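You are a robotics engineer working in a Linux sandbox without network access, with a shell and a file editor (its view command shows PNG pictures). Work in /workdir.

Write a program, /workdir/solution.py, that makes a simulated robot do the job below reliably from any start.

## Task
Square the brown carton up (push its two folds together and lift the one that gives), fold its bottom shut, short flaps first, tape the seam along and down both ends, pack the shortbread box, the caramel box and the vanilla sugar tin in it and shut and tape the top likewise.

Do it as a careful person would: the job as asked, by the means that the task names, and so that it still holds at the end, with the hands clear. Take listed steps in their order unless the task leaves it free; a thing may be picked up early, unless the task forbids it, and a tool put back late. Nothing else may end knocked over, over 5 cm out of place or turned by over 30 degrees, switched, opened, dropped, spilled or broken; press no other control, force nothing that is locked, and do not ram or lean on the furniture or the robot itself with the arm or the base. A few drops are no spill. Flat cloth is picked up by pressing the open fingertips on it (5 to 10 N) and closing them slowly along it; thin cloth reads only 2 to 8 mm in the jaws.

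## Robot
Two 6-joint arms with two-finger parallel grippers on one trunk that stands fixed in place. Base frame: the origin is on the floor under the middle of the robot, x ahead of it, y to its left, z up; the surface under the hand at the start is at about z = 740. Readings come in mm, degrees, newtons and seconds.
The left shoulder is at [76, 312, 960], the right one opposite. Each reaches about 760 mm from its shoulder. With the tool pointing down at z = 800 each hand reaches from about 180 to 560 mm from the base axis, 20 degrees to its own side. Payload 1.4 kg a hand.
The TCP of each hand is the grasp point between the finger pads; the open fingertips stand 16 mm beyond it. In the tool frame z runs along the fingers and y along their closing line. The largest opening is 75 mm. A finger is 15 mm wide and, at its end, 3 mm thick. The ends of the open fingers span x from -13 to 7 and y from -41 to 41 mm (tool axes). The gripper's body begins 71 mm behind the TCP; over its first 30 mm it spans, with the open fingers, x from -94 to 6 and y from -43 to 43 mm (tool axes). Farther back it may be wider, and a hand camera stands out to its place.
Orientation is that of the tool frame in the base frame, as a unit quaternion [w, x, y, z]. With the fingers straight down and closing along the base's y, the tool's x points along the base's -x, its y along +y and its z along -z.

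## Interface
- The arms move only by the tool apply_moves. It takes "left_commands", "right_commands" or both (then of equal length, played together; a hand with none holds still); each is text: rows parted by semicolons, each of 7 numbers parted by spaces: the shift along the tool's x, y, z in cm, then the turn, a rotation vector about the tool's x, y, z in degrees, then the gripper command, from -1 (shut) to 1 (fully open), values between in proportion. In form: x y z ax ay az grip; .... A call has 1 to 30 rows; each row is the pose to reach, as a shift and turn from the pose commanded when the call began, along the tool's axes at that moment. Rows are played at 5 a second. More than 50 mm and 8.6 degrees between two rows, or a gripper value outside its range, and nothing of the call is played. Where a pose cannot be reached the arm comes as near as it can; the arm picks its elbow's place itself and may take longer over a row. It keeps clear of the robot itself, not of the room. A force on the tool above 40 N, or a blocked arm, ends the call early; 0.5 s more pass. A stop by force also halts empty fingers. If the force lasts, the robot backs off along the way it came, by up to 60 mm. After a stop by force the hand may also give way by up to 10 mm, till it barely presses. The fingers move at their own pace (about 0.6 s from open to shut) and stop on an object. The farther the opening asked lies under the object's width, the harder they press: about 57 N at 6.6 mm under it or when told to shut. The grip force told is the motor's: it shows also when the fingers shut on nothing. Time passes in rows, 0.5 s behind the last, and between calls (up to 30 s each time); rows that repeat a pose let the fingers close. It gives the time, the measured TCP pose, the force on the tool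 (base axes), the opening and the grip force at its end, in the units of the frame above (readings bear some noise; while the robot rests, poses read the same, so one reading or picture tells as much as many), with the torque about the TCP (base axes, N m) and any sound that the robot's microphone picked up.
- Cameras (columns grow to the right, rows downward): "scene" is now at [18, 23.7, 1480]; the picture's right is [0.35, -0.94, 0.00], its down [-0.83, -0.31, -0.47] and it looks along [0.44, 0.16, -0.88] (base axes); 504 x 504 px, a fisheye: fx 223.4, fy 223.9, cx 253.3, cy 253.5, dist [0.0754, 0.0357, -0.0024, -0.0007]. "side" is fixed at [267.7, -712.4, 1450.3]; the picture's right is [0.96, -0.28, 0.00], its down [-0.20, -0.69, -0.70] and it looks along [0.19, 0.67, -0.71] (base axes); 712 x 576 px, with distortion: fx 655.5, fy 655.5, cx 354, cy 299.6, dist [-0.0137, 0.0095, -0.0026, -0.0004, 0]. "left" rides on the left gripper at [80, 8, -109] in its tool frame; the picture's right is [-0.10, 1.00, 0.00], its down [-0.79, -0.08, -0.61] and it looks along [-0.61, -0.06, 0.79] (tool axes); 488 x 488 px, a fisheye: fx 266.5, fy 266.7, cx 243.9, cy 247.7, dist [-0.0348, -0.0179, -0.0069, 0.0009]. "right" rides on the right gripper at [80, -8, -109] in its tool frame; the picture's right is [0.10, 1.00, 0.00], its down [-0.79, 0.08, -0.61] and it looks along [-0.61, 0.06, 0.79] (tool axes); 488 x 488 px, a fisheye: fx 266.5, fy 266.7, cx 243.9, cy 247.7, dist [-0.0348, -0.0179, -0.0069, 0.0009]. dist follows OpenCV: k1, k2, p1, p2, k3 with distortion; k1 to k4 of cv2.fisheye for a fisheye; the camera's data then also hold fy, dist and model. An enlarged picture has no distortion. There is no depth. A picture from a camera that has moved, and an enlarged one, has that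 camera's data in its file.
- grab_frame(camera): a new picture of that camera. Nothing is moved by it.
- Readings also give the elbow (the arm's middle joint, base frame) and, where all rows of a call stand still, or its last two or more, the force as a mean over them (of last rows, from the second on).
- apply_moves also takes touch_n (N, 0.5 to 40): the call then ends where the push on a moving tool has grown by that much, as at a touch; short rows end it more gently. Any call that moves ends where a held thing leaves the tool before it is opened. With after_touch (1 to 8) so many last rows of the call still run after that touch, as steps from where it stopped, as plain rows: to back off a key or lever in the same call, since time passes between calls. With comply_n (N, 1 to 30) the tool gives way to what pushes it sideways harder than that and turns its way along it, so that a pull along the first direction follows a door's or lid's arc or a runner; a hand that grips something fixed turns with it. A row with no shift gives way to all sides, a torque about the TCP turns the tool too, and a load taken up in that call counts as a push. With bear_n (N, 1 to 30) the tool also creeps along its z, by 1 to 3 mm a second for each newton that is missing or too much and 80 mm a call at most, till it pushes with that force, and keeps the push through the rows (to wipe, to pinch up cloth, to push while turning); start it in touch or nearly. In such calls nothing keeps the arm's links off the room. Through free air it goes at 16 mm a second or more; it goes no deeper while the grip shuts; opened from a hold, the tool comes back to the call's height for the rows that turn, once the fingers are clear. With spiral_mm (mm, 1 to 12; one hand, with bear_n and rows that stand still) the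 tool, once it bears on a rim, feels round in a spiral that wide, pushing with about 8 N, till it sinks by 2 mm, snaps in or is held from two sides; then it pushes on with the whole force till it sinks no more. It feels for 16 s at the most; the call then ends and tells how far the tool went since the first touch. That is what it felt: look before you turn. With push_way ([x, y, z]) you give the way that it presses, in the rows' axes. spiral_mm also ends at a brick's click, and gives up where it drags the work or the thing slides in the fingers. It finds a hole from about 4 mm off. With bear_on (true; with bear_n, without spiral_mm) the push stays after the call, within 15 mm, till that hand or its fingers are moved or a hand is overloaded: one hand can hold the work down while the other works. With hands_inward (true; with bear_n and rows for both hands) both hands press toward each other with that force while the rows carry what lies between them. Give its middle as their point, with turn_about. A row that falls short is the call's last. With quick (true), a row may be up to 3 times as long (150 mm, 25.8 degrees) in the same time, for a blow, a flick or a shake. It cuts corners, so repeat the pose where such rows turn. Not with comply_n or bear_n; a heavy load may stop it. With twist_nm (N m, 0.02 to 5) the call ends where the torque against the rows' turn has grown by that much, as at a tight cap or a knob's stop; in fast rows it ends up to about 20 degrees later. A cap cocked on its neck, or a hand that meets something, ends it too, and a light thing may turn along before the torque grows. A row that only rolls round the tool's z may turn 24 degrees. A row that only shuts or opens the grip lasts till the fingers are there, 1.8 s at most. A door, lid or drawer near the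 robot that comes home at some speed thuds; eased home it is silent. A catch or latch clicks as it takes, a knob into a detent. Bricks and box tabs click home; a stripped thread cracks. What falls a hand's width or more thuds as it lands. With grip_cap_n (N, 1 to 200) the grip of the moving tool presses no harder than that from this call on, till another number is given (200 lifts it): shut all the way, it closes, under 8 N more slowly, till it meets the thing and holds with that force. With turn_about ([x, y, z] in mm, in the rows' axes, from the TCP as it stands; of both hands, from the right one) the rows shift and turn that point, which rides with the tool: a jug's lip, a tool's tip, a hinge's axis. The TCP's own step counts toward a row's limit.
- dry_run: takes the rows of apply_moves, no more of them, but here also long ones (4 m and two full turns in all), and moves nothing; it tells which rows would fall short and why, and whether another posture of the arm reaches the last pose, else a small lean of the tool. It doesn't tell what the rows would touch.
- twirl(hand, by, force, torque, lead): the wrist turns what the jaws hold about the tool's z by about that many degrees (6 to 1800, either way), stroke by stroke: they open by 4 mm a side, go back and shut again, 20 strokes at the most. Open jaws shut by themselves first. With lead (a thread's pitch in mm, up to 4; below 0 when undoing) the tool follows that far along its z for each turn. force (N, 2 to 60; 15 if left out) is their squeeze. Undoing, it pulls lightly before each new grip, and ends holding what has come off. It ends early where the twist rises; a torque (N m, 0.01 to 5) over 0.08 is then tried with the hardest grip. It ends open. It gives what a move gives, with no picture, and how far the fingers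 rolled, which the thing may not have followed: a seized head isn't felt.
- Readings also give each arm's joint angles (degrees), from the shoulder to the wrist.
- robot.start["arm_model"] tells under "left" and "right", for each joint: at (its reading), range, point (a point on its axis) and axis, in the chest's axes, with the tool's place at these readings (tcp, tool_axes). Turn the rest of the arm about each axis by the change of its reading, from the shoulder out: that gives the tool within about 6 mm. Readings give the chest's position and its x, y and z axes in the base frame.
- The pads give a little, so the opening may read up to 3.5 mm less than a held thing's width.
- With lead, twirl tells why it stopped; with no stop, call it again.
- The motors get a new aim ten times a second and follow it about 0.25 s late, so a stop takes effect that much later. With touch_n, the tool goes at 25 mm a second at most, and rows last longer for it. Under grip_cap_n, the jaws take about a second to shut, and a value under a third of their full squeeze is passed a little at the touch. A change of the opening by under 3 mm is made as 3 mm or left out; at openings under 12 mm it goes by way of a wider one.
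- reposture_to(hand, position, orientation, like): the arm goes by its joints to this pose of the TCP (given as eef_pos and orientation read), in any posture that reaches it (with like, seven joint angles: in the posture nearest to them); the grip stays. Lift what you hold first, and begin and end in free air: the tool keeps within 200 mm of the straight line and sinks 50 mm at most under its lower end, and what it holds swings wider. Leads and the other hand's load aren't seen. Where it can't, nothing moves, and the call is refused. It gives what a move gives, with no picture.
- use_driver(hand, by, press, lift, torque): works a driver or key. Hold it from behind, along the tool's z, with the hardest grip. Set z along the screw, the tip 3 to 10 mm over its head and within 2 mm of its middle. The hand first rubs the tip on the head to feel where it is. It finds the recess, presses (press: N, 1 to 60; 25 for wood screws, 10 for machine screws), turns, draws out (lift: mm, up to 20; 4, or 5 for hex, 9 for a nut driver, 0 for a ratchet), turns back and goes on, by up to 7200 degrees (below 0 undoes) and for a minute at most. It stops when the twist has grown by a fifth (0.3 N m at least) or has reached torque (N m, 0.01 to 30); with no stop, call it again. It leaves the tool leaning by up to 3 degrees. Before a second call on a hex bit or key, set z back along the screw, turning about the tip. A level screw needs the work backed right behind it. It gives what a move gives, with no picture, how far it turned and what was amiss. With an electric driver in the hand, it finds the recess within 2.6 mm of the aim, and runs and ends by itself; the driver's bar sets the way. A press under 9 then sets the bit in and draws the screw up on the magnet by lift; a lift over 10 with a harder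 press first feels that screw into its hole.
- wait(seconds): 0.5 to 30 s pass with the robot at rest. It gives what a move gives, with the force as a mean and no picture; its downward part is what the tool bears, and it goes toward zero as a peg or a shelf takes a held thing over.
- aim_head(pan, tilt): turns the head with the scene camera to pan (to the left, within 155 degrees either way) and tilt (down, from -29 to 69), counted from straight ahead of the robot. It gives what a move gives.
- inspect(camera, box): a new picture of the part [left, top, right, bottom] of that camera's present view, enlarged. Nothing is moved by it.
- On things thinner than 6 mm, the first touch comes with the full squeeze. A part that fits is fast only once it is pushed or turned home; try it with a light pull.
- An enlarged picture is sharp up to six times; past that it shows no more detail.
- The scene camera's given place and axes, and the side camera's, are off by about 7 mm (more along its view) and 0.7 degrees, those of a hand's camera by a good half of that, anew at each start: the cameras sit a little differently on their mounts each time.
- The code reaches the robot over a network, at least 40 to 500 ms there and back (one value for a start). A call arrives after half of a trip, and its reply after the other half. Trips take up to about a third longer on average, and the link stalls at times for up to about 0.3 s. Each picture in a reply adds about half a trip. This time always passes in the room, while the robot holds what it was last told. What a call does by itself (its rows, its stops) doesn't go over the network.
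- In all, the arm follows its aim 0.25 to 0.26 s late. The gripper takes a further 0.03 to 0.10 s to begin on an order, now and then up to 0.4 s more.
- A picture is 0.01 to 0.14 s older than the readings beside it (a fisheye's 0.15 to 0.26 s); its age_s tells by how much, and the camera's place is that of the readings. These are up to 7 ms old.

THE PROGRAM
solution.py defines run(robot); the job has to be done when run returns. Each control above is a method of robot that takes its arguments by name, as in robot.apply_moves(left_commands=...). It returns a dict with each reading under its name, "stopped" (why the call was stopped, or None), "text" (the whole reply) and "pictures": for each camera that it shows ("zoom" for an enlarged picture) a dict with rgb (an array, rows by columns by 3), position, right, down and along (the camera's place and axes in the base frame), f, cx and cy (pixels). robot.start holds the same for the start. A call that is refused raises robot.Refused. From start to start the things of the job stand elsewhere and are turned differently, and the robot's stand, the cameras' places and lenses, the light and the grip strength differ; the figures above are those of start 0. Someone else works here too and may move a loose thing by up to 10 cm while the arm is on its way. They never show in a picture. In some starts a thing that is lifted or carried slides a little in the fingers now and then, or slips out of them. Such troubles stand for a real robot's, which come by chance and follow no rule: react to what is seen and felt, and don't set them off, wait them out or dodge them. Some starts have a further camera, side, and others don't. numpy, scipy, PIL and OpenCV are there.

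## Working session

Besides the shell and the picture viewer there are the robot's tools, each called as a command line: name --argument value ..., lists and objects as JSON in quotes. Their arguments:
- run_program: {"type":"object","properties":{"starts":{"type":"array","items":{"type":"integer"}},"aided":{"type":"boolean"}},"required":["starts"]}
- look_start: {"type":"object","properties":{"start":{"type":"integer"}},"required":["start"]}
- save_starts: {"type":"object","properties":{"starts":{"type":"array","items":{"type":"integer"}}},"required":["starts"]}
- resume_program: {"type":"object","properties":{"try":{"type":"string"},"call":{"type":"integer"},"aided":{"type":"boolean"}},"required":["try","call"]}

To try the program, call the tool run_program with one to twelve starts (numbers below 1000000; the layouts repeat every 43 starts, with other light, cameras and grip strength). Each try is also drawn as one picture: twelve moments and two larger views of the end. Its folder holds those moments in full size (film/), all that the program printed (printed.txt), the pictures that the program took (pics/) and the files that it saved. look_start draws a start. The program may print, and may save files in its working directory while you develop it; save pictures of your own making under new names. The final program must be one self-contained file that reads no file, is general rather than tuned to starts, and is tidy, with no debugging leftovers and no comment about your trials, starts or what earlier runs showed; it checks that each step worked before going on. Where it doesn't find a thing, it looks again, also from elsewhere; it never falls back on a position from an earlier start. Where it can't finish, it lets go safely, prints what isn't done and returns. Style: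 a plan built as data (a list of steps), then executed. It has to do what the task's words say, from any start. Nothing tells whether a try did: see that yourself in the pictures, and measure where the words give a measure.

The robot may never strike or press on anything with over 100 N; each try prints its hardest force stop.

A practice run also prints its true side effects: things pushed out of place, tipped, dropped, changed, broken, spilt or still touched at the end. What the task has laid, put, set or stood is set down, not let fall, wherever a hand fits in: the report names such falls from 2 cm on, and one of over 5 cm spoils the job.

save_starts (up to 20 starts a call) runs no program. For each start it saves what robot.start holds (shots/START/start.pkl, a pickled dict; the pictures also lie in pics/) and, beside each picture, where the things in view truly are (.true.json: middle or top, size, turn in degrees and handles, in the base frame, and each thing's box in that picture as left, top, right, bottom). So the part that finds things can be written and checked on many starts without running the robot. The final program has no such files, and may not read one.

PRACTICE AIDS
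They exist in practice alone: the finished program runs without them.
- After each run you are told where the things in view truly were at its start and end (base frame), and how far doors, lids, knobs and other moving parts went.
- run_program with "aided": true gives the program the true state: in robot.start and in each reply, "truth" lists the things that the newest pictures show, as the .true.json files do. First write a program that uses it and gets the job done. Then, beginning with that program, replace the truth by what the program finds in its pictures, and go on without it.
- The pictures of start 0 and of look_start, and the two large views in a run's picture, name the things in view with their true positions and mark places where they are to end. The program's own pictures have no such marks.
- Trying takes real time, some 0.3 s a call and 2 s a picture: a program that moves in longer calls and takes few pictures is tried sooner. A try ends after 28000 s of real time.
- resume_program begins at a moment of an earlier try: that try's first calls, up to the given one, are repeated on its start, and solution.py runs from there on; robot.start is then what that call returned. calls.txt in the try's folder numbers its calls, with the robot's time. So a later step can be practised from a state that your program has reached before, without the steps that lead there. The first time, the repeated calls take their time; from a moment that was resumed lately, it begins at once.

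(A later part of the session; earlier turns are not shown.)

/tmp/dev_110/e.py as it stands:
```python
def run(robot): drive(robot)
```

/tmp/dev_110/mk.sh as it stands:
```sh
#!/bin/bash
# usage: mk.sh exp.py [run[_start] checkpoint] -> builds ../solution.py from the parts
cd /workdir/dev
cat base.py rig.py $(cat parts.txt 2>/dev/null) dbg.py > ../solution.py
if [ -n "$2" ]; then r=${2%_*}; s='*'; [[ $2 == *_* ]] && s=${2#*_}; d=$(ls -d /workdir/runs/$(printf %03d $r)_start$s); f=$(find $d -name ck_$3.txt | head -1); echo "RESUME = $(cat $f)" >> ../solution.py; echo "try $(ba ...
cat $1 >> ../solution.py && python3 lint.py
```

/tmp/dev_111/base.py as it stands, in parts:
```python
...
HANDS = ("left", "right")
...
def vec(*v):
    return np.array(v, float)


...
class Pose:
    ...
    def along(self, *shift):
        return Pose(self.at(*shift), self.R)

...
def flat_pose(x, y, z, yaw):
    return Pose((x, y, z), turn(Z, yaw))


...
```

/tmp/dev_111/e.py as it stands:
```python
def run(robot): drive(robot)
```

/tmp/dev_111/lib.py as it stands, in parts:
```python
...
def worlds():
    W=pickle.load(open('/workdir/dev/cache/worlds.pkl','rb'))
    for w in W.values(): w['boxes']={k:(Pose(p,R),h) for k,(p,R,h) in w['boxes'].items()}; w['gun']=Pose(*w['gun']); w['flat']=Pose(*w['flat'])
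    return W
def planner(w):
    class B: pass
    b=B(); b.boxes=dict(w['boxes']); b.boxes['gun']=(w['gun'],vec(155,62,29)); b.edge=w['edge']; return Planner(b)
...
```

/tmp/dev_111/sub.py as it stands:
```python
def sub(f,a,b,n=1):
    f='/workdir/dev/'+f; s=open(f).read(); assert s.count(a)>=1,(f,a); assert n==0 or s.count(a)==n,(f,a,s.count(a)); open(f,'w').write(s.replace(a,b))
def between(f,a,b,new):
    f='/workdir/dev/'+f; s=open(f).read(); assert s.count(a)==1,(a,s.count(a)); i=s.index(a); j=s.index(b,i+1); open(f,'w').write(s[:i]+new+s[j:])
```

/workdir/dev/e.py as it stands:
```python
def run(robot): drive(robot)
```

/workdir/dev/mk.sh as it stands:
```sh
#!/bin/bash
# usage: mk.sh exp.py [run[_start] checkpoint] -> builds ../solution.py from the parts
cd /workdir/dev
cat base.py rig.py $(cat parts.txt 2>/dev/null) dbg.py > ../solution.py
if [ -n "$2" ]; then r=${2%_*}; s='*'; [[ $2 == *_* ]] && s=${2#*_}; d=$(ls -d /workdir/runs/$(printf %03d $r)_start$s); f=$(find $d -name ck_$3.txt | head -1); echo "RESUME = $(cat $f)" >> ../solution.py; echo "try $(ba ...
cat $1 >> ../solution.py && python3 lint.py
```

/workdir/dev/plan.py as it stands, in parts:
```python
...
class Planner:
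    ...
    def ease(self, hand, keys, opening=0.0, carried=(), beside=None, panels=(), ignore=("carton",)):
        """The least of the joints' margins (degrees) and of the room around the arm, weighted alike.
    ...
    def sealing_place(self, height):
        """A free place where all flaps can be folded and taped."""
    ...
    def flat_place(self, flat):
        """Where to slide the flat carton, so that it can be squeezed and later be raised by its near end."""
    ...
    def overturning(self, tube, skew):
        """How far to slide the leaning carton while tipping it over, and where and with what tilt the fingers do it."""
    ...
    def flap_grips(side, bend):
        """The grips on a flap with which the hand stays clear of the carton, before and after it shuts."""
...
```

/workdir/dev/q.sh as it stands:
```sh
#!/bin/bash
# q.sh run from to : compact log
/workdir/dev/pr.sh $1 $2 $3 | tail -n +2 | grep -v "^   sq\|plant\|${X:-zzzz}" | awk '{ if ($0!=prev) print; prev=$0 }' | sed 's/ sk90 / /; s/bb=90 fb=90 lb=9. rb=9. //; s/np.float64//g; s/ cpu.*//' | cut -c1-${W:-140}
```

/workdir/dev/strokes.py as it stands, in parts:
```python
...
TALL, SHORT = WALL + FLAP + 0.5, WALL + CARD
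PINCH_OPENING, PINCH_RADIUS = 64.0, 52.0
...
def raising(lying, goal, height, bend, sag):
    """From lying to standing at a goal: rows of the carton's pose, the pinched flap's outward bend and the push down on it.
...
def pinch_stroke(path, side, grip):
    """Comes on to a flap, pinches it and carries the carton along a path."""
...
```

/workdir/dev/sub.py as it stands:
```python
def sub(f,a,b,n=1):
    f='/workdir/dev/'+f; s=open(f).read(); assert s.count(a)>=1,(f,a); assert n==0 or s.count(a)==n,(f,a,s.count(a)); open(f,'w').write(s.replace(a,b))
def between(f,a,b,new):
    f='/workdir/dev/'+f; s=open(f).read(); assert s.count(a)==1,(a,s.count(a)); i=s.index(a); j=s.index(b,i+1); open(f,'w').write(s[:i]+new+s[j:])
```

```bash
cd /workdir/dev; cat > t.py <<'E'
from lib import *
W=worlds()
for n,w in W.items():
    P=planner(w); flat=P.flat_place(w['flat']); P.bench.boxes['carton']=(flat,vec(1,1,1))
    e,how=P.overturning(flat,42); tube=flat.along(0,-how[0],0)
    goal=P.sealing_place(TALL)
    r=P.raising(tube,TALL,goal)
    lf=w['boxes']['leaflet'][0]
    print(n,'edge %.0f'%w['edge'],'flat',w['flat'].p.round(),round(w['flat'].yaw),'->',flat.p.round(),round(flat.yaw),how,'tube',tube.p.round(),'goal',goal.p.round(),round(goal.yaw),'ease %.0f'%r[0],r[1] and (r[1][0].p.round(),r[1][1:]))
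E
python3 t.py; ./q.sh 111_9 2 5 | cut -c1-150; ./q.sh 113_9 | head -30
```

```text
0 edge 252 flat [430. -99. 740.] -2 -> [430. -99. 740.] -2 (65, 0, 15) tube [ 428. -164.  740.] goal [ 450. -150.  916.] 130 ease 12 (array([ 450., -150.,  916.]), ('left', (1, -70, 28.0), 40, 0))
1 edge 254 flat [507.  -4. 740.] -9 -> [507.  -4. 740.] -9 (100, -25, 35) tube [ 491. -103.  740.] goal [ 450. -150.  916.] 130 ease 13 (array([ 450., -150.,  916.]), ('left', (1, -50, 20.0), 28, 0))
2 edge 190 flat [ 352. -149.  740.] -2 -> [ 381. -137.  740.] 6 (65, 0, 25) tube [ 388. -202.  740.] goal [ 450. -170.  916.] 130 ease 5 (array([ 450., -170.,  916.]), ('right', (-1, -40, 40.0), 50, 12))
4 edge 302 flat [ 493. -157.  740.] 11 -> [ 493. -157.  740.] 11 (35, 0, 15) tube [ 500. -191.  740.] goal [ 450. -150.  916.] 130 ease 13 (array([ 450., -150.,  916.]), ('left', (1, -50, 20.0), 28, 0))
5 edge 302 flat [456.  -8. 740.] 5 -> [456.  -8. 740.] 5 (100, -25, 25) tube [ 465. -108.  740.] goal [ 450. -150.  916.] 130 ease 13 (array([ 450., -150.,  916.]), ('left', (1, -50, 20.0), 28, 0))
6 edge 296 flat [ 470. -106.  740.] 8 -> [ 470. -106.  740.] 8 (100, 25, 5) tube [ 484. -205.  740.] goal [ 450. -150.  916.] 130 ease 13 (array([ 450., -150.,  916.]), ('left', (1, -50, 20.0), 28, 0))
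7 edge 254 flat [426.  -4. 740.] -6 -> [426.  -4. 740.] -6 (100, 0, 35) tube [ 416. -103.  740.] goal [ 450. -150.  916.] 130 ease 11 (array([ 450., -150.,  916.]), ('left', (1, -50, 20.0), 50, 0))
9 edge 192 flat [ 302. -102.  740.] 13 -> [ 370. -100.  740.] 5 (65, 0, 15) tube [ 376. -165.  740.] goal [ 360. -230.  916.] 130 ease -50 (array([ 415., -245.,  916.]), ('right', (1, 40, -40.0), 50, 0))
13 edge 300 flat [ 491. -152.  740.] 6 -> [ 491. -140.  740.] 6 (35, 0, 15) tube [ 495. -175.  740.] goal [ 450. -150.  916.] 130 ease 13 (array([ 450., -150.,  916.]), ('left', (1, -50, 20.0), 28, 0))
14 edge 202 flat [395.  -8. 740.] -12 -> [395.  -8. 740.] -12 (100, 25, 35) tube [ 374. -106.  740.] goal [ 450. -150.  916.] 130 ease 10 (array([ 450., -150.,  916.]), ('left', (1, -70, 70.0), 50, 0))
16 edge 300 flat [ 498. -105.  740.] 0 -> [ 498. -105.  740.] 0 (65, 0, 15) tube [ 498. -170.  740.] goal [ 450. -150.  916.] 130 ease 13 (array([ 450., -150.,  916.]), ('left', (1, -50, 20.0), 28, 0))
== 2 push the carton's folds together [0] call 84 t 133
  plan squeezing ('6', (0, 8))
  plan squeezing ('3', (25, 0))
  see carton (303 -102 13) sc 0.48 sk2 lying err (0.6 -0.2 -0.0)
  see carton (372 -102 6) sc 0.52 sk2 lying err (-0.3 -1.1 -0.4)
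  plan squeezing ('5', (0, 8))
  see carton (370 -103 6) sc 0.52 sk2 lying err (-1.7 -2.4 0.1)
  see carton (372 -96 5) sc 0.46 sk36 lying err (-0.6 6.0 -0.0)
== 3 square the carton up [0] call 115 t 219
  plan overturning ('11', (65, 0, 15))
  see carton (373 -104 5) sc 0.42 sk36 lying err (0.0 -2.2 -0.2)
  plan overturning ('11', (65, 0, 15))
  see carton (372 -95 5) sc 0.42 sk36 lying err (-0.7 6.6 -0.2)
  plan overturning ('11', (65, 0, 15))
  see carton (372 -95 5) sc 0.42 sk36 lying err (-0.7 6.6 0.0)
  see carton (379 -157 4) sc 0.55 lying err (-1.2 2.7 -0.2)
== 4 stand it bottom up [0] call 133 t 283
  plan sealing_place [360.0 -230.0 916.5 | x -0.64 0.77 0.00]
  plan raising ('4', ([365.0 -210.0 916.5 | x 0.17 0.98 0.00], 'right', (1, 40, -40.0), 50, 0))
  see carton (379 -158 4) sc 0.51 lying err (-1.2 2.1 -0.2)
TROUBLE the carton was not found @ ['stand_up', 'find_carton', '_f', 'find']
 <> c(368 -158 855) y-103 t66 bb=-19 ft=2 lw=71 
  see carton (486 -241 76) sc 0.29 (retry 0.22) sk86  err (58.8 -43.5 -1.1)
== 4 stand it bottom up [1] call 160 t 366
   flaps (14, 6, 0, 14) 86
== 5 fold the bottom's left short flap [0] call 160 t 366
  plan folding ('7', ('right', 15, 0, 22))
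  plan folding ('13', ('right', 30, -15, 22))
TROUBLE the carton was not found @ ['fold', 'approach', 'find_carton', '_f', 'find']
 <> c(362 -135 854) y-104 t65 bb=-19 ft=3 lw=73 
TROUBLE in recover the carton was not found
== 5 fold the bottom's left short flap [1] call 179 t 408
  plan folding ('7', ('right', 15, 0, 22))
  plan folding ('13', ('right', 30, -15, 22))
  see carton (503 -206 44) sc 0.26 (retry 0.16) sk86  err (85.2 -54.5 -31.5)
  plan folding ('15', ('right', -165, 0, 22))
  see carton (468 -151 63) sc 0.28 (retry 0.21) sk86  err (49.6 -0.1 -12.6)
  plan folding ('15', ('right', -165, 0, 22))
  see carton (466 -150 63) sc 0.29 (retry 0.21) sk86  err (48.4 0.5 -12.8)
folded  R(481 -105 853) F(-1 -0 1) <> c(307 -102 743) y-97 t1 bb=-17 bt=3 lw=75 
  see carton (601 -175 87) sc 0.26 (retry 0.16) sk86  err (296.2 -54.1 4.7)
   rest (-12, 6, 0, 14) 86
 <> c(307 -102 742) y-97 t0 bb=-17 lw=75 
  plan folding ('-12', ('right', 165, -15, 22))
  plan sealing_place [360.0 -230.0 916.5 | x -0.64 0.77 0.00]
  plan pulling ('-50', ('right', 1, (1, 0, -0.0)))
TROUBLE the carton is out of reach @ ['fold', 'shift', 'slide', 'approach', 'plan']
 <> c(307 -102 742) y-97 t0 bb=-17 lw=75 
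  see carton (632 -95 97) sc 0.29 (retry 0.24) sk86  err (327.3 25.6 14.5)
== 5 fold the bottom's left short flap [2] call 214 t 509
  plan folding ('-24', ('right', 165, -30, 17))
  plan sealing_place [360.0 -230.0 916.5 | x -0.64 0.77 0.00]
  plan pulling ('-50', ('right', 1, (1, 0, -0.0)))
TROUBLE the carton is out of reach @ ['fold', 'shift', 'slide', 'approach', 'plan']
 <> c(307 -102 742) y-97 t0 bb=-17 lw=75 
  see carton (632 -96 98) sc 0.29 sk86  err (327.3 25.0 14.7)
== 5 fold the bottom's left short flap [3] call 220 t 523
  plan folding ('-24', ('right', 165, -30, 17))
  plan sealing_place [360.0 -230.0 916.5 | x -0.64 0.77 0.00]
  plan pulling ('-50', ('right', 1, (1, 0, -0.0)))
TROUBLE the carton is out of reach @ ['fold', 'shift', 'slide', 'approach', 'plan']
 <> c(307 -102 742) y-97 t0 bb=-17 lw=75 
  see carton (633 -95 97) sc 0.29 (retry 0.28) sk86  err (327.9 25.6 14.5)
GAVE UP
== 4 stand it bottom up [0] call 133 t 283
  plan sealing_place [360.0 -230.0 916.5 | x -0.64 0.77 0.00]
  plan raising ('6', ([390.0 -175.0 916.5 | x -0.09 1.00 0.00], 'right', (1, 40, -40.0), 50, 12))
  see carton (379 -158 4) sc 0.50 lying err (-1.2 2.1 -0.2)
want (297 -203 934) (12 6)         R(311 -191 936) F(1 -1 1) o2.9 <> c(396 -161 744) y-85 t2 bb=-41 lw=90 
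   <> mid(398 -160 820) head 95 roll 0 ang 2 lw 90
want (394 -196 1004) (4 2)         R(400 -184 997) F(-1 -1 0) o2.6 <> c(409 -158 792) y-86 t27 bb=-26 lw=89 
   <> mid(444 -156 861) head 94 roll 0 ang 27 lw 89
want (299 -223 1037) (3 1)         R(304 -211 1023) F(0 1 -1) o2.6 <> c(252 -185 826) y-85 t44 bb=-25 lw=87 
   <> mid(306 -184 882) head 95 roll 0 ang 44 lw 87
want (304 -223 1023) (7 2)         R(309 -211 1019) F(-1 0 4) o2.6 <> c(251 -184 825) y-85 t46 bb=-22 lw=86 
   <> mid(306 -184 878) head 95 roll 0 ang 46 lw 86
want (358 -218 1019) (11 2)         R(362 -207 1018) F(-1 -1 8) o2.6 <> c(270 -183 842) y-85 t58 bb=-16 lw=86 
   <> mid(336 -182 882) head 95 roll 0 ang 59 lw 86
want (406 -214 1001) (28 4)         R(399 -200 1015) F(-0 -0 17) o3.1 <> c(290 -180 853) y-89 t65 bb=-15 lw=93 
   <> mid(360 -176 885) head 91 roll 2 ang 65 lw 93
want (459 -209 966) (48 7)         R(451 -193 1002) F(0 -1 21) o5.2 <> c(316 -182 865) y-93 t76 bb=-14 rb=3 lw=101 
   <> mid(390 -172 884) head 87 roll 4 ang 76 lw 101
   <> mid(378 -152 866) head 78 roll 0 ang 90 lw 95
  see carton (377 -152 79) sc 0.30 sk94  err (-0.5 0.0 0.6)
   flaps (4, -2, 2, -14) 94
FINISHED
```

```bash
cd /workdir/dev; cat > t.py <<'E'
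from lib import *
np.set_printoptions(precision=0,suppress=True,linewidth=200)
W=worlds(); w=W[9]; P=planner(w); P.bench.boxes['carton']=(w['flat'],vec(1,1,1))
print({k:(v[0].p.round(),round(v[0].yaw)) for k,v in w['boxes'].items()})
goal=P.sealing_place(TALL); height=TALL
for tube in [flat_pose(376,-165,740,5),flat_pose(379,-158,740,4),flat_pose(379,-130,740,4),flat_pose(379,-100,740,4),flat_pose(379,-200,740,4),flat_pose(365,-160,740,4),flat_pose(365,-100,740,4),flat_pose(376,-165,740,-5),flat_pose(376,-165,740,12)]:
    def keys(place, grip, bend, sag=0): return pinch_stroke(raising(tube, place, height, bend, sag), 3, grip)
    starts = {(hand, grip, bend): P.ease(hand, keys(goal, grip, bend)[:4], PINCH_OPENING) - bend / 15 - abs(grip[2]) / 40
                  for bend in (15, 28, 40, 50) for grip in P.flap_grips(3, bend) for hand in HANDS}
    hows = sorted(starts, key=starts.get, reverse=True)
    r=P.raising(tube,TALL,goal)
    print(tube.p,round(tube.yaw),'%.0f'%r[0],r[1][0].p,round(r[1][0].yaw),r[1][1:],[(h,round(starts[h])) for h in hows[:4]])
E
python3 t.py
```

```text
{'leaflet': (array([ 605., -193.,  864.]), 5), 'shortbread box': (array([515., 267., 769.]), 124), 'caramel box': (array([429., 205., 766.]), 128), 'vanilla sugar tin': (array([337., 152., 768.]), 133), 'goods board': (array([429., 205., 744.]), 128), 'gun board': (array([ 425., -557.,  744.]), -12)}
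[ 376. -165.  740.] 5 -50 [ 415. -245.  916.] 95 ('right', (1, 40, -40.0), 50, 0) [(('right', (1, 40, -40.0), 50), 8), (('right', (1, 30, -30.0), 50), 4), (('right', (1, 20, -20.0), 50), 2), (('right', (1, 20, -8.0), 50), 1)]
[ 379. -158.  740.] 4 -50 [ 415. -245.  916.] 95 ('right', (1, 40, -40.0), 50, 0) [(('right', (1, 40, -40.0), 50), 7), (('right', (1, 30, -30.0), 50), 2), (('right', (1, 20, -20.0), 50), 1), (('right', (1, 20, -8.0), 50), 1)]
[ 379. -130.  740.] 4 1 [ 415. -245.  916.] 95 ('right', (1, 20, -8.0), 50, 12) [(('right', (1, 40, -40.0), 50), 2), (('right', (1, 20, -8.0), 50), 2), (('right', (1, 20, -20.0), 50), 1), (('right', (-1, 50, -50.0), 50), 0)]
[ 379. -100.  740.] 4 1 [ 415. -245.  916.] 95 ('right', (1, 20, -20.0), 50, 12) [(('right', (1, 20, -20.0), 50), 2), (('right', (1, 20, -8.0), 50), 0), (('right', (-1, 60, -60.0), 50), 0), (('right', (-1, -30, 30.0), 50), 0)]
[ 379. -200.  740.] 4 4 [ 415. -210.  916.] 95 ('right', (1, 30, -30.0), 50, 12) [(('right', (1, 40, -40.0), 50), 9), (('right', (1, 30, -30.0), 50), 5), (('right', (1, 20, -20.0), 50), 3), (('right', (1, 20, -8.0), 50), 3)]
[ 365. -160.  740.] 4 -50 [ 415. -245.  916.] 95 ('right', (1, 40, -40.0), 50, 0) [(('right', (1, 40, -40.0), 50), 0), (('right', (-1, 50, -50.0), 50), -3), (('right', (-1, 50, -20.0), 50), -3), (('right', (-1, 60, -24.0), 50), -4)]
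[ 365. -100.  740.] 4 -5 [ 415. -210.  916.] 95 ('right', (1, 30, -30.0), 50, 12) [(('right', (-1, 50, -50.0), 50), -3), (('right', (1, 40, -40.0), 50), -3), (('right', (-1, 50, -20.0), 50), -3), (('right', (1, 30, -30.0), 50), -4)]
[ 376. -165.  740.] -5 2 [ 415. -245.  916.] 95 ('left', (1, -70, 70.0), 50, 0) [(('right', (-1, -30, 30.0), 50), 3), (('left', (1, -70, 70.0), 50), 2), (('right', (-1, -20, 20.0), 50), 2), (('right', (-1, -20, 8.0), 50), 1)]
[ 376. -165.  740.] 12 4 [ 415. -245.  916.] 95 ('right', (1, 20, -8.0), 50, 12) [(('right', (1, 30, -30.0), 50), 11), (('right', (1, 40, -40.0), 50), 11), (('right', (1, 20, -20.0), 50), 6), (('right', (1, 30, -30.0), 40), 5)]
```

```bash
cd /workdir/dev; cat > ed.py <<'E'
from sub import *
sub('plan.py','''        hows = sorted(starts, key=starts.get, reverse=True)
        hows = [how for how in hows if starts[how] > min(4, starts[hows[0]] - 2)]
''','''        hows = sorted(starts, key=starts.get, reverse=True)
        hows = hows[:max(12, sum(ease > 4 for ease in starts.values()))]
''')
E
python3 ed.py; time python3 t.py | cut -c1-110
```

```text
{'leaflet': (array([ 605., -193.,  864.]), 5), 'shortbread box': (array([515., 267., 769.]), 124), 'caramel bo
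[ 376. -165.  740.] 5 3 [ 415. -210.  916.] 95 ('right', (1, 30, -30.0), 50, 12) [(('right', (1, 40, -40.0), 5
[ 379. -158.  740.] 4 1 [ 415. -210.  916.] 95 ('right', (1, 30, -30.0), 50, 12) [(('right', (1, 40, -40.0), 5
[ 379. -130.  740.] 4 1 [ 415. -245.  916.] 95 ('right', (1, 20, -8.0), 50, 12) [(('right', (1, 40, -40.0), 50
[ 379. -100.  740.] 4 1 [ 415. -245.  916.] 95 ('right', (1, 20, -20.0), 50, 12) [(('right', (1, 20, -20.0), 5
[ 379. -200.  740.] 4 4 [ 415. -210.  916.] 95 ('right', (1, 30, -30.0), 50, 12) [(('right', (1, 40, -40.0), 5
[ 365. -160.  740.] 4 -5 [ 415. -210.  916.] 95 ('right', (1, 30, -30.0), 50, 12) [(('right', (1, 40, -40.0), 
[ 365. -100.  740.] 4 -5 [ 415. -210.  916.] 95 ('right', (1, 30, -30.0), 50, 12) [(('right', (-1, 50, -50.0),
[ 376. -165.  740.] -5 2 [ 415. -245.  916.] 95 ('left', (1, -70, 70.0), 50, 0) [(('right', (-1, -30, 30.0), 5
[ 376. -165.  740.] 12 4 [ 415. -245.  916.] 95 ('right', (1, 20, -8.0), 50, 12) [(('right', (1, 30, -30.0), 5
real	0m18.254s
user	0m18.423s
sys	0m0.032s
```

```bash
cd /workdir/dev; ./mk.sh e.py; rm -rf /tmp/dev_114; cp -r /workdir/dev /tmp/dev_114
```

```text
built
```

run_program --starts '[9,2,3,8]' --aided true

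```text
start 9: the program ran to its end; ended at 1601 s after 579 calls; force stops 1, the hardest at 40 N; side effects: none; picture: runs/114_start9/film.png
truly, at the start (base frame, mm): brown carton middle [302.0, -102.0, 742.0], turned -77.0 degrees; shortbread box middle [515.0, 267.0, 769.0], turned 124.0 degrees; brown carton inside top [259.0, -112.0, 818.0], turned -77.0 degrees; caramel box middle [429.0, 205.0, 766.0], turned 128.0 degrees; vanilla sugar tin middle [337.0, 152.0, 768.0], turned 133.0 degrees; brown carton left wall middle [294.0, -68.0, 748.0], turned to 2.0 degrees (shut 90.0, open 0.0); brown carton left top flap middle [377.0, -48.0, 748.0], turned to 0.0 degrees (shut 90.0, open 0.0); brown carton front top flap middle [389.0, -81.0, 742.0], turned to 0.0 degrees (shut 90.0, open 0.0); sweets board middle [429.0, 205.0, 744.0], turned 128.0 degrees; brown carton left bottom flap middle [212.0, -87.0, 748.0], turned to 0.0 degrees (shut 90.0, open 0.0); brown carton front bottom flap middle [216.0, -122.0, 742.0], turned to 0.0 degrees (shut 90.0, open 0.0); brown carton back wall middle [337.0, -248.0, 751.0], turned to 178.0 degrees (shut 90.0, open 0.0); brown carton back top flap middle [423.0, -227.0, 751.0], turned to 0.0 degrees (shut 90.0, open 0.0); brown carton back bottom flap middle [250.0, -268.0, 751.0], turned to 0.0 degrees (shut 90.0, open 0.0); brown carton right wall middle [345.0, -282.0, 744.0], turned to 2.0 degrees (shut 90.0, open 0.0); brown carton right top flap middle [427.0, -262.0, 744.0], turned to -0.0 degrees (shut 90.0, open 0.0)
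truly, at the end (base frame, mm): brown carton middle [325.0, -282.0, 866.0], turned -42.0 degrees; shortbread box middle [515.0, 267.0, 769.0], turned 124.0 degrees; brown carton inside top [376.0, -225.0, 911.0], turned -42.0 degrees; caramel box middle [429.0, 205.0, 766.0], turned 128.0 degrees; vanilla sugar tin middle [337.0, 152.0, 768.0], turned 133.0 degrees; red tape gun middle [400.0, -577.0, 778.0], turned 24.0 degrees; tape board middle [425.0, -557.0, 744.0], turned -102.0 degrees; brown carton front bottom flap middle [350.0, -254.0, 917.0], turned to 90.3 degrees (shut 90.0, open 0.0); brown carton front top flap middle [325.0, -282.0, 778.0], turned to 0.6 degrees (shut 90.0, open 0.0); brown carton right bottom flap middle [434.0, -276.0, 912.0], turned to 91.7 degrees (shut 90.0, open 0.0); brown carton right wall middle [461.0, -303.0, 866.0], turned to 87.5 degrees (shut 90.0, open 0.0); brown carton left bottom flap middle [323.0, -179.0, 912.0], turned to 91.8 degrees (shut 90.0, open 0.0); brown carton back bottom flap middle [407.0, -201.0, 917.0], turned to 90.2 degrees (shut 90.0, open 0.0); brown carton right top flap middle [460.0, -303.0, 781.0], turned to 1.2 degrees (shut 90.0, open 0.0); brown carton left wall middle [296.0, -152.0, 866.0], turned to 87.5 degrees (shut 90.0, open 0.0)
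truly, parts that move: brown carton left wall turns from 90 (shut) to 0 (open) degrees: 2 at the start, 2 to 132.6 on the way, 87.5 at the end; brown carton left top flap turns from 90 (shut) to 0 (open) degrees: 0 at the start, 0 to 1.4 on the way, 0.9 at the end; brown carton front top flap turns from 90 (shut) to 0 (open) degrees: 0 at the start, -4.1 to 14.8 on the way, 0.6 at the end; brown carton left bottom flap turns from 90 (shut) to 0 (open) degrees: 0 at the start, 0 to 152.7 on the way, 91.8 at the end; brown carton front bottom flap turns from 90 (shut) to 0 (open) degrees: 0 at the start, -1.5 to 90.4 on the way, 90.3 at the end; brown carton back wall turns from 90 (shut) to 0 (open) degrees: 178 at the start, 47.4 to 178 on the way, 92.5 at the end; brown carton back top flap turns from 90 (shut) to 0 (open) degrees: 0 at the start, -4.9 to 18.6 on the way, 8.4 at the end; brown carton back bottom flap turns from 90 (shut) to 0 (open) degrees: 0 at the start, -41 to 90.4 on the way, 90.2 at the end
0, 0)  roller(157 -0 40) slant 55 F(-1 1 -6)
    grip 0.73 moved (1 1)
  see carton (396 -246 140) sc 0.35 sk88  err (-0.8 -1.1 -0.5)
   orange [0.24, 0.1, 0.18]
TROUBLE the tape does not run along the seam and down both ends @ ['tape']
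 <> c(345 -301 866) y-40 t90 bb=90 fb=90 lb=92 rb=92 bt=8 lw=88 
  see carton (396 -246 140) sc 0.34 sk88  err (-0.8 -1.1 -0.5)
== 11 tape the bottom along and down both ends [4] call 515 t 1420 cpu 89
   orange [0.24, 0.1, 0.17]
  plan taping ('5', (15, (50, 0), (180, 60, -55)))
  plan sealing_place [360.0 -230.0 916.5 | x -0.64 0.77 0.00]
  plan towing ('11', 0, ['left', 'right'])
  see carton (397 -244 140) sc 0.37 sk88  err (-0.0 0.3 -0.2)
   tow lag ['(-5 9 -0)', '(-13 5 -0)']
tow     L(337 -140 921) F(2 -3 6) R(389 -329 921) F(4 -2 6) <> c(313 -289 866) y-47 t90 bb=90 fb=90 lb=92 rb=92 bt=8 lw=88 
   tow lag ['(0 2 -0)', '(-0 0 -0)']
tow     L(332 -133 921) F(2 -2 6) R(377 -324 921) F(2 -2 6) <> c(302 -281 866) y-49 t90 bb=90 fb=90 lb=92 rb=92 bt=8 lw=88 
  see carton (359 -232 130) sc 0.38 sk88  err (-1.1 0.9 -0.0)
  plan taping ('11', (5, (50, 0), (0, 60, -70)))
  plan taping ('11', (5, (50, 0), (0, 60, -70)))
  see tape gun (398 -571 24) sc 0.65  err (-5.2 4.5 -0.4)
  see tape gun (400 -577 24) sc 0.71  err (-2.5 -1.7 -0.6)
  plan taping ('11', (5, (50, 0), (0, 60, -70)))
  see carton (361 -234 130) sc 0.48 sk88  err (0.3 -1.1 -0.0)
hold    L(302 -162 918) F(-1 2 17) o24.7
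 <> c(305 -277 866) y-50 t90 bb=90 fb=90 lb=92 rb=92 bt=11 lw=87 
   at (92 -1 1)
    grip 0.75 moved (3 2)
   roll (-123, -5, 105, 5, 0) r roller(-121 4 -10) slant 106 F(-7 0 -5)
   roll (-55, 16, 80, 1, 7) rrr roller(-45 2 15) slant 82 F(-0 -1 4)
    grip 0.70 moved (0 0)
   roll (95, 16, 38, 1, 7) rrrrrrr roller(99 -1 13) slant 39 F(-1 -1 2)
    grip 0.74 moved (1 0)
   roll (123, 6, 38, 0, 2)  roller(126 0 -0) slant 39 F(-0 0 -3)
   roll (123, -8, 38, -7, 0) r roller(110 10 -5) slant 35 F(7 1 -3)
   roll (123, -58, 38, -7, 1) r roller(110 10 -59) slant 35 F(7 1 -3)
   ! 559 heard: snap
   roll (123, -58, 57, -5, 0) s roller(112 5 -55) slant 54 F(7 3 -3)
   roll (160, 40, 55, 0, 0)  roller(159 -0 39) slant 55 F(-0 -0 -5)
    grip 0.74 moved (1 1)
  see carton (381 -231 137) sc 0.32 sk88  err (2.1 -3.9 -0.7)
   orange [0.24, 0.17, 0.19]
TROUBLE the tape does not run along the seam and down both ends @ ['tape']
 <> c(325 -282 866) y-42 t90 bb=90 fb=90 lb=92 rb=92 bt=8 lw=88 
  see carton (378 -229 137) sc 0.35 sk88  err (-0.1 -1.3 -0.6)
GAVE UP

start 2: the program ran to its end; ended at 1013 s after 382 calls; force stops 0; side effects: none; picture: runs/114_start2/film.png
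truly, at the start (base frame, mm): brown carton middle [352.0, -149.0, 742.0], turned -92.0 degrees; shortbread box middle [535.0, 68.0, 769.0], turned 85.0 degrees; brown carton inside top [307.0, -147.0, 818.0], turned -92.0 degrees; caramel box middle [430.0, 73.0, 766.0], turned 90.0 degrees; vanilla sugar tin middle [325.0, 89.0, 768.0], turned 94.0 degrees; brown carton left bottom flap middle [268.0, -110.0, 748.0], turned to 0.0 degrees (shut 90.0, open 0.0); brown carton front bottom flap middle [263.0, -145.0, 742.0], turned to 0.0 degrees (shut 90.0, open 0.0); brown carton left wall middle [353.0, -114.0, 748.0], turned to 2.0 degrees (shut 90.0, open 0.0); brown carton back bottom flap middle [257.0, -295.0, 751.0], turned to 0.0 degrees (shut 90.0, open 0.0); brown carton back wall middle [345.0, -299.0, 751.0], turned to 178.0 degrees (shut 90.0, open 0.0); brown carton left top flap middle [438.0, -117.0, 748.0], turned to 0.0 degrees (shut 90.0, open 0.0); brown carton front top flap middle [441.0, -153.0, 742.0], turned to 0.0 degrees (shut 90.0, open 0.0); brown carton back top flap middle [434.0, -302.0, 751.0], turned to 0.0 degrees (shut 90.0, open 0.0); sweets board middle [430.0, 73.0, 744.0], turned 90.0 degrees; red tape gun middle [343.0, -512.0, 778.0], turned 4.0 degrees
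truly, at the end (base frame, mm): brown carton middle [511.0, -150.0, 792.0], turned -81.0 degrees; shortbread box middle [535.0, 68.0, 769.0], turned 85.0 degrees; caramel box middle [430.0, 74.0, 766.0], turned 90.0 degrees; vanilla sugar tin middle [326.0, 89.0, 768.0], turned 94.0 degrees; red tape gun middle [339.0, -509.0, 778.0], turned 15.0 degrees; tape board middle [355.0, -514.0, 744.0], turned -91.0 degrees; brown carton right top flap middle [453.0, -276.0, 877.0], turned to 0.0 degrees (shut 90.0, open 0.0); brown carton back top flap middle [361.0, -180.0, 881.0], turned to 1.1 degrees (shut 90.0, open 0.0); brown carton right wall middle [453.0, -276.0, 792.0], turned to 87.4 degrees (shut 90.0, open 0.0)
truly, parts that move: brown carton left bottom flap turns from 90 (shut) to 0 (open) degrees: 0 at the start, 0 to 150.7 on the way, 89.8 at the end; brown carton front bottom flap turns from 90 (shut) to 0 (open) degrees: 0 at the start, -1.5 to 90.3 on the way, 90.1 at the end; brown carton left wall turns from 90 (shut) to 0 (open) degrees: 2 at the start, 2 to 132.8 on the way, 87.4 at the end; brown carton back bottom flap turns from 90 (shut) to 0 (open) degrees: 0 at the start, -28.5 to 90.4 on the way, 90.1 at the end; brown carton back wall turns from 90 (shut) to 0 (open) degrees: 178 at the start, 47.2 to 178 on the way, 92.6 at the end; brown carton left top flap turns from 90 (shut) to 0 (open) degrees: 0 at the start, 0 to 0 on the way, -0 at the end; brown carton front top flap turns from 90 (shut) to 0 (open) degrees: 0 at the start, -3.2 to 8.8 on the way, 0.4 at the end; brown carton back top flap turns from 90 (shut) to 0 (open) degrees: 0 at the start, -1.8 to 6.4 on the way, 1.1 at the end
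lse (25 7)
   refind 0.79 top 0.92 (547 65 85) (535 68 769 85)
TROUBLE out of the left arm's reach @ ['pack', 'relay', 'pick', 'hover', 'travel']
 <> c(511 -150 792) y-81 t90 bb=90 fb=90 lb=90 rb=90 lw=87 
  see carton (435 -165 102) sc 0.39 sk90  err (-0.8 0.7 2.6)
== 14 pack the shortbread box [1] call 333 t 924 cpu 79
  goods short [np.float64(0.73)] (532 67 769 85) (535 68 769 85)
  plan relaying ('7', ([265.0 -120.0 760.0 | x -0.17 0.98 0.00], 1))
  plan relaying ('9', ([265.0 -105.0 760.0 | x -0.17 0.98 0.00], 1))
   picking 6 (-1, 0, 0, 0)
   refind 0.77 top 0.91 (547 65 85) (535 68 769 85)
TROUBLE out of the left arm's reach @ ['pack', 'relay', 'pick', 'hover', 'travel']
 <> c(511 -150 792) y-81 t90 bb=90 fb=90 lb=90 rb=90 lw=87 
  see carton (435 -165 102) sc 0.40 sk90  err (-0.8 0.7 2.6)
== 14 pack the shortbread box [2] call 345 t 946 cpu 80
  goods short [np.float64(0.74)] (532 67 769 86) (535 68 769 85)
  plan relaying ('7', ([265.0 -120.0 760.0 | x -0.17 0.98 0.00], 1))
  plan relaying ('9', ([265.0 -105.0 760.0 | x -0.17 0.98 0.00], 1))
   picking 7 (-1, 0, 0, 0)
   refind 0.78 top 0.94 (546 65 86) (535 68 769 85)
TROUBLE out of the left arm's reach @ ['pack', 'relay', 'pick', 'hover', 'travel']
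 <> c(511 -150 792) y-81 t90 bb=90 fb=90 lb=90 rb=90 lw=87 
  see carton (435 -165 102) sc 0.39 sk90  err (-0.8 0.7 2.6)
== 14 pack the shortbread box [3] call 357 t 968 cpu 82
  goods short [np.float64(0.73)] (532 67 769 85) (535 68 769 85)
  plan relaying ('7', ([265.0 -120.0 760.0 | x -0.17 0.98 0.00], 1))
  plan relaying ('9', ([265.0 -105.0 760.0 | x -0.17 0.98 0.00], 1))
   picking 7 (-1, 0, 0, 0)
   anchor left False (25 7)
   refind 0.77 top 0.93 (546 66 86) (535 68 769 85)
TROUBLE out of the left arm's reach @ ['pack', 'relay', 'pick', 'hover', 'travel']
 <> c(511 -150 792) y-81 t90 bb=90 fb=90 lb=90 rb=90 lw=87 
  see carton (435 -165 102) sc 0.39 sk90  err (-0.8 0.7 2.6)
== 14 pack the shortbread box [4] call 369 t 990 cpu 83
  goods short [np.float64(0.74)] (532 67 769 -95) (535 68 769 85)
  plan relaying ('7', ([265.0 -120.0 760.0 | x -0.17 0.98 0.00], 1))
  plan relaying ('9', ([265.0 -105.0 760.0 | x -0.17 0.98 0.00], 1))
   picking 6 (1, 0, 0, 0)
   anchor left False (33 8)
   refind 0.78 top 0.87 (547 66 -95) (535 68 769 85)
TROUBLE out of the left arm's reach @ ['pack', 'relay', 'pick', 'hover', 'travel']
 <> c(511 -150 792) y-81 t90 bb=90 fb=90 lb=90 rb=90 lw=87 
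  see carton (435 -165 102) sc 0.39 sk90  err (-0.8 0.7 2.6)
GAVE UP

start 3: the program ran to its end; ended at 1468 s after 543 calls; force stops 1, the hardest at 40 N; side effects: none; picture: runs/114_start3/film.png
truly, at the start (base frame, mm): shortbread box middle [398.0, 222.0, 769.0], turned -112.0 degrees; brown carton inside top [405.0, -105.0, 818.0], turned -96.0 degrees; caramel box middle [496.0, 185.0, 766.0], turned -108.0 degrees; vanilla sugar tin middle [592.0, 138.0, 768.0], turned -104.0 degrees; brown carton back bottom flap middle [346.0, -250.0, 751.0], turned to 0.0 degrees (shut 90.0, open 0.0); brown carton front bottom flap middle [361.0, -101.0, 742.0], turned to 0.0 degrees (shut 90.0, open 0.0); brown carton back wall middle [434.0, -259.0, 751.0], turned to 178.0 degrees (shut 90.0, open 0.0); brown carton right bottom flap middle [346.0, -285.0, 744.0], turned to -0.0 degrees (shut 90.0, open 0.0); brown carton left bottom flap middle [369.0, -66.0, 748.0], turned to 0.0 degrees (shut 90.0, open 0.0); brown carton right wall middle [430.0, -294.0, 744.0], turned to 2.0 degrees (shut 90.0, open 0.0); brown carton left wall middle [453.0, -75.0, 748.0], turned to 2.0 degrees (shut 90.0, open 0.0); brown carton back top flap middle [522.0, -268.0, 751.0], turned to 0.0 degrees (shut 90.0, open 0.0); brown carton right top flap middle [515.0, -303.0, 744.0], turned to -0.0 degrees (shut 90.0, open 0.0); brown carton front top flap middle [538.0, -119.0, 742.0], turned to 0.0 degrees (shut 90.0, open 0.0); brown carton left top flap middle [538.0, -84.0, 748.0], turned to 0.0 degrees (shut 90.0, open 0.0); sweets board middle [496.0, 185.0, 744.0], turned -108.0 degrees
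truly, at the end (base frame, mm): brown carton inside top [451.0, -162.0, 748.0], turned -51.0 degrees; vanilla sugar tin middle [433.0, -171.0, 806.0], turned 40.0 degrees; red tape gun middle [462.0, -570.0, 778.0], turned 7.0 degrees; tape board middle [476.0, -571.0, 744.0], turned -88.0 degrees; brown carton back wall middle [392.0, -211.0, 792.0], turned to 90.2 degrees (shut 90.0, open 0.0)
truly, parts that move: brown carton back bottom flap turns from 90 (shut) to 0 (open) degrees: 0 at the start, -18.9 to 90.4 on the way, 90 at the end; brown carton front bottom flap turns from 90 (shut) to 0 (open) degrees: 0 at the start, -0.4 to 90.4 on the way, 90 at the end; brown carton back wall turns from 90 (shut) to 0 (open) degrees: 178 at the start, 46.6 to 178 on the way, 90.2 at the end; brown carton right bottom flap turns from 90 (shut) to 0 (open) degrees: -0 at the start, -0 to 153.3 on the way, 89.7 at the end; brown carton left bottom flap turns from 90 (shut) to 0 (open) degrees: 0 at the start, 0 to 153.9 on the way, 89.7 at the end; brown carton right wall turns from 90 (shut) to 0 (open) degrees: 2 at the start, 2 to 133.4 on the way, 89.8 at the end; brown carton left wall turns from 90 (shut) to 0 (open) degrees: 2 at the start, 2 to 133.4 on the way, 89.8 at the end; brown carton back top flap turns from 90 (shut) to 0 (open) degrees: 0 at the start, -2.1 to 90.3 on the way, 90.2 at the end
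=90 lw=90 
  see carton (450 -160 130) sc 0.32 sk90  err (-0.9 1.3 0.2)
   rest (82, 52, 85, -6) 90
 <> c(510 -113 792) y-51 t90 bb=90 fb=90 lb=90 rb=90 bt=53 ft=-7 lt=87 rt=87 lw=90 
== 22 fold the top's far long flap [0] call 464 t 1235 cpu 63
  plan taping ('9', (5, (50, 0), (0, 60, -55)))
  plan folding ('15', ('right', 60, 15, 22))
  plan folding ('15', ('right', 60, 15, 22))
  see carton (450 -160 130) sc 0.29 sk90  err (-1.5 1.9 0.2)
folded  R(451 -107 843) F(0 2 13) <> c(510 -113 792) y-51 t90 bb=90 fb=90 lb=90 rb=90 bt=59 ft=90 lt=90 rt=90 lw=90 
  see carton (454 -165 130) sc 0.45 sk90  err (2.6 -3.6 0.2)
   rest (82, 52, 85, 54) 90
 <> c(510 -113 792) y-51 t90 bb=90 fb=90 lb=90 rb=90 bt=53 ft=53 lt=87 rt=87 lw=90 
== 23 tape the top along and down both ends [0] call 473 t 1284 cpu 64
  plan taping ('10', (15, (50, 0), (180, 60, -55)))
  plan taping ('10', (15, (50, 0), (180, 60, -55)))
  see tape gun (403 -577 20) sc 0.71  err (-0.2 0.4 1.2)
  see tape gun (403 -579 19) sc 0.76  err (0.4 -1.6 -0.2)
  plan taping ('10', (15, (50, 0), (180, 60, -55)))
  see carton (454 -164 130) sc 0.41 sk90  err (3.4 -3.0 0.2)
hold    L(399 -104 844) F(-0 0 15) o25.0
 <> c(510 -113 792) y-51 t90 bb=90 fb=90 lb=90 rb=90 bt=90 ft=90 lt=90 rt=90 lw=90 
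   at (82 4 0)
    grip 0.82 moved (3 0)
   ! 492 heard: rip, snap, rip, rip
   roll (-123, -5, 105, 5, 0) rsrr roller(-118 4 -8) slant 106 F(-8 -1 -5)
   roll (-55, 16, 80, 1, 7) rrr roller(-47 2 14) slant 81 F(-1 -0 3)
    grip 0.80 moved (0 0)
   roll (95, 16, 38, 1, 7) rrrrrrrr roller(96 0 13) slant 39 F(-2 2 3)
    grip 0.83 moved (1 0)
   roll (123, 6, 38, 0, 2)  roller(126 1 -4) slant 39 F(-0 2 -3)
   roll (123, -8, 38, -7, 0) r roller(119 5 -7) slant 37 F(7 -1 -3)
   ! 507 heard: rip, snap, rip
   roll (123, -58, 38, -7, 1) rsr roller(119 7 -59) slant 37 F(7 -0 -2)
   ! 508 heard: rip, snap
   roll (123, -58, 57, -5, 0) rs roller(122 -2 -52) slant 56 F(8 -0 -3)
   roll (160, 40, 55, 0, 0)  roller(157 -1 38) slant 55 F(-0 0 -5)
    grip 0.84 moved (1 1)
  see carton (451 -162 130) sc 0.40 sk90  err (-0.3 -0.7 0.5)
   orange [0.42, 0.66, 0.37]
   orange [0.61, 1.36, 0.51]
   orange [0.22, 0.85, 0.21]
== 24 put the tape gun back [0] call 526 t 1440 cpu 68
  see tape gun (403 -578 19) sc 0.74  err (0.4 -0.0 -0.2)
  see tape gun (410 -575 19) sc 0.74  err (7.2 3.3 -0.7)
    grip 0.19 moved (21 17)
  see tape gun (463 -569 7) sc 0.75  err (0.9 1.0 -0.2)
== 25 take the hands clear [0] call 543 t 1468 cpu 69
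FINISHED

start 8: the program ran to its end; ended at 1440 s after 551 calls; force stops 1, the hardest at 41 N; side effects: none; picture: runs/114_start8/film.png
truly, at the start (base frame, mm): brown carton middle [486.0, -108.0, 742.0], turned -82.0 degrees; shortbread box middle [455.0, 255.0, 769.0], turned -134.0 degrees; brown carton inside top [442.0, -114.0, 818.0], turned -82.0 degrees; caramel box middle [533.0, 184.0, 766.0], turned -130.0 degrees; vanilla sugar tin middle [604.0, 106.0, 768.0], turned -126.0 degrees; brown carton front bottom flap middle [398.0, -120.0, 742.0], turned to 0.0 degrees (shut 90.0, open 0.0); brown carton back bottom flap middle [419.0, -268.0, 751.0], turned to 0.0 degrees (shut 90.0, open 0.0); brown carton left bottom flap middle [398.0, -85.0, 748.0], turned to 0.0 degrees (shut 90.0, open 0.0); brown carton right bottom flap middle [427.0, -303.0, 744.0], turned to -0.0 degrees (shut 90.0, open 0.0); brown carton left wall middle [482.0, -73.0, 748.0], turned to 2.0 degrees (shut 90.0, open 0.0); brown carton back wall middle [507.0, -256.0, 751.0], turned to 178.0 degrees (shut 90.0, open 0.0); brown carton right wall middle [512.0, -291.0, 744.0], turned to 2.0 degrees (shut 90.0, open 0.0); brown carton front top flap middle [574.0, -96.0, 742.0], turned to 0.0 degrees (shut 90.0, open 0.0); brown carton left top flap middle [566.0, -62.0, 748.0], turned to 0.0 degrees (shut 90.0, open 0.0); brown carton back top flap middle [595.0, -244.0, 751.0], turned to 0.0 degrees (shut 90.0, open 0.0); brown carton right top flap middle [596.0, -280.0, 744.0], turned to -0.0 degrees (shut 90.0, open 0.0)
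truly, at the end (base frame, mm): brown carton middle [531.0, -100.0, 792.0], turned -52.0 degrees; shortbread box middle [437.0, -175.0, 767.0], turned 126.0 degrees; brown carton inside top [471.0, -148.0, 748.0], turned -52.0 degrees; caramel box middle [500.0, -133.0, 765.0], turned -50.0 degrees; vanilla sugar tin middle [461.0, -152.0, 806.0], turned 39.0 degrees
truly, parts that move: brown carton front bottom flap turns from 90 (shut) to 0 (open) degrees: 0 at the start, 0 to 90.4 on the way, 90 at the end; brown carton back bottom flap turns from 90 (shut) to 0 (open) degrees: 0 at the start, -19 to 90.4 on the way, 90 at the end; brown carton left bottom flap turns from 90 (shut) to 0 (open) degrees: 0 at the start, 0 to 151.2 on the way, 89.7 at the end; brown carton right bottom flap turns from 90 (shut) to 0 (open) degrees: -0 at the start, -0 to 152.1 on the way, 89.7 at the end; brown carton left wall turns from 90 (shut) to 0 (open) degrees: 2 at the start, 2 to 134.4 on the way, 89.8 at the end; brown carton back wall turns from 90 (shut) to 0 (open) degrees: 178 at the start, 45.6 to 178 on the way, 90.2 at the end; brown carton right wall turns from 90 (shut) to 0 (open) degrees: 2 at the start, 2 to 134.4 on the way, 89.8 at the end; brown carton front top flap turns from 90 (shut) to 0 (open) degrees: 0 at the start, -17.8 to 90.3 on the way, 90.3 at the end
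top's far long flap [0] call 456 t 1186 cpu 61
  plan taping ('14', (15, (50, 0), (180, 72, -55)))
  plan folding ('15', ('right', 60, 15, 22))
  plan folding ('15', ('right', 60, 15, 22))
  see carton (470 -147 129) sc 0.34 sk90  err (-0.8 0.6 0.1)
folded  R(472 -98 842) F(1 2 13) <> c(530 -100 792) y-51 t90 bb=90 fb=90 lb=90 rb=90 bt=60 ft=90 lt=90 rt=90 lw=90 
  see carton (470 -147 129) sc 0.43 sk90  err (-0.8 0.6 0.1)
   rest (85, 56, 85, 54) 90
 <> c(530 -100 792) y-51 t90 bb=90 fb=90 lb=90 rb=90 bt=53 ft=53 lt=87 rt=87 lw=90 
== 23 tape the top along and down both ends [0] call 465 t 1234 cpu 62
  plan taping ('14', (15, (50, 0), (180, 72, -55)))
  plan taping ('14', (15, (50, 0), (180, 72, -55)))
  see tape gun (532 -600 23) sc 0.66  err (0.2 -1.2 0.5)
  plan parking ('11', ([502.2 -620.2 778.0 | x 0.92 0.39 0.00],))
  see tape gun (541 -597 23) sc 0.63  err (9.0 1.5 0.8)
    grip 0.47 moved (14 14)
  see tape gun (495 -625 22) sc 0.72  err (0.8 -2.1 0.2)
  see tape gun (498 -623 24) sc 0.71  err (3.5 -0.1 2.0)
  plan taping ('14', (15, (50, 0), (180, 72, -55)))
  see carton (469 -147 129) sc 0.33 sk90  err (-1.4 0.6 0.1)
hold    L(418 -85 844) F(-2 2 16) o25.2
 <> c(531 -100 792) y-52 t90 bb=90 fb=90 lb=90 rb=90 bt=90 ft=90 lt=90 rt=90 lw=90 
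   at (81 1 0)
    grip 0.79 moved (1 1)
   ! 500 heard: rip, snap, rip, rip
   roll (-123, -5, 105, 5, 0) rsrr roller(-125 3 -11) slant 105 F(-5 1 -6)
   roll (-55, 16, 80, 1, 7) rrr roller(-47 4 13) slant 82 F(-1 0 4)
    grip 0.80 moved (0 0)
   roll (95, 16, 38, 1, 7) rrrrrrrr roller(94 1 12) slant 39 F(-0 1 3)
    grip 0.78 moved (0 0)
   roll (123, 6, 38, 0, 2)  roller(123 6 -5) slant 39 F(-1 0 -3)
   roll (123, -8, 38, -7, 0) r roller(114 6 -6) slant 37 F(6 0 -3)
   ! 515 heard: rip, snap, rip
   roll (123, -58, 38, -7, 1) rsr roller(114 10 -59) slant 36 F(6 -0 -2)
   ! 516 heard: snap
   roll (123, -58, 57, -5, 0) s roller(116 3 -55) slant 55 F(6 1 -3)
   roll (160, 40, 55, 0, 0)  roller(152 6 32) slant 54 F(-0 -0 -6)
    grip 0.78 moved (0 0)
  see carton (470 -149 129) sc 0.48 sk90  err (-0.8 -1.1 0.5)
   orange [0.3, 0.66, 0.31]
   orange [0.52, 1.21, 0.54]
   orange [0.14, 0.91, 0.14]
== 24 put the tape gun back [0] call 534 t 1412 cpu 66
  see tape gun (498 -625 24) sc 0.72  err (1.5 -3.1 0.0)
  see tape gun (508 -619 25) sc 0.65  err (11.7 3.0 0.8)
    grip 0.28 moved (14 17)
  see tape gun (593 -566 -7) sc 0.73  err (2.3 -1.5 -0.3)
== 25 take the hands clear [0] call 551 t 1439 cpu 67
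FINISHED
```

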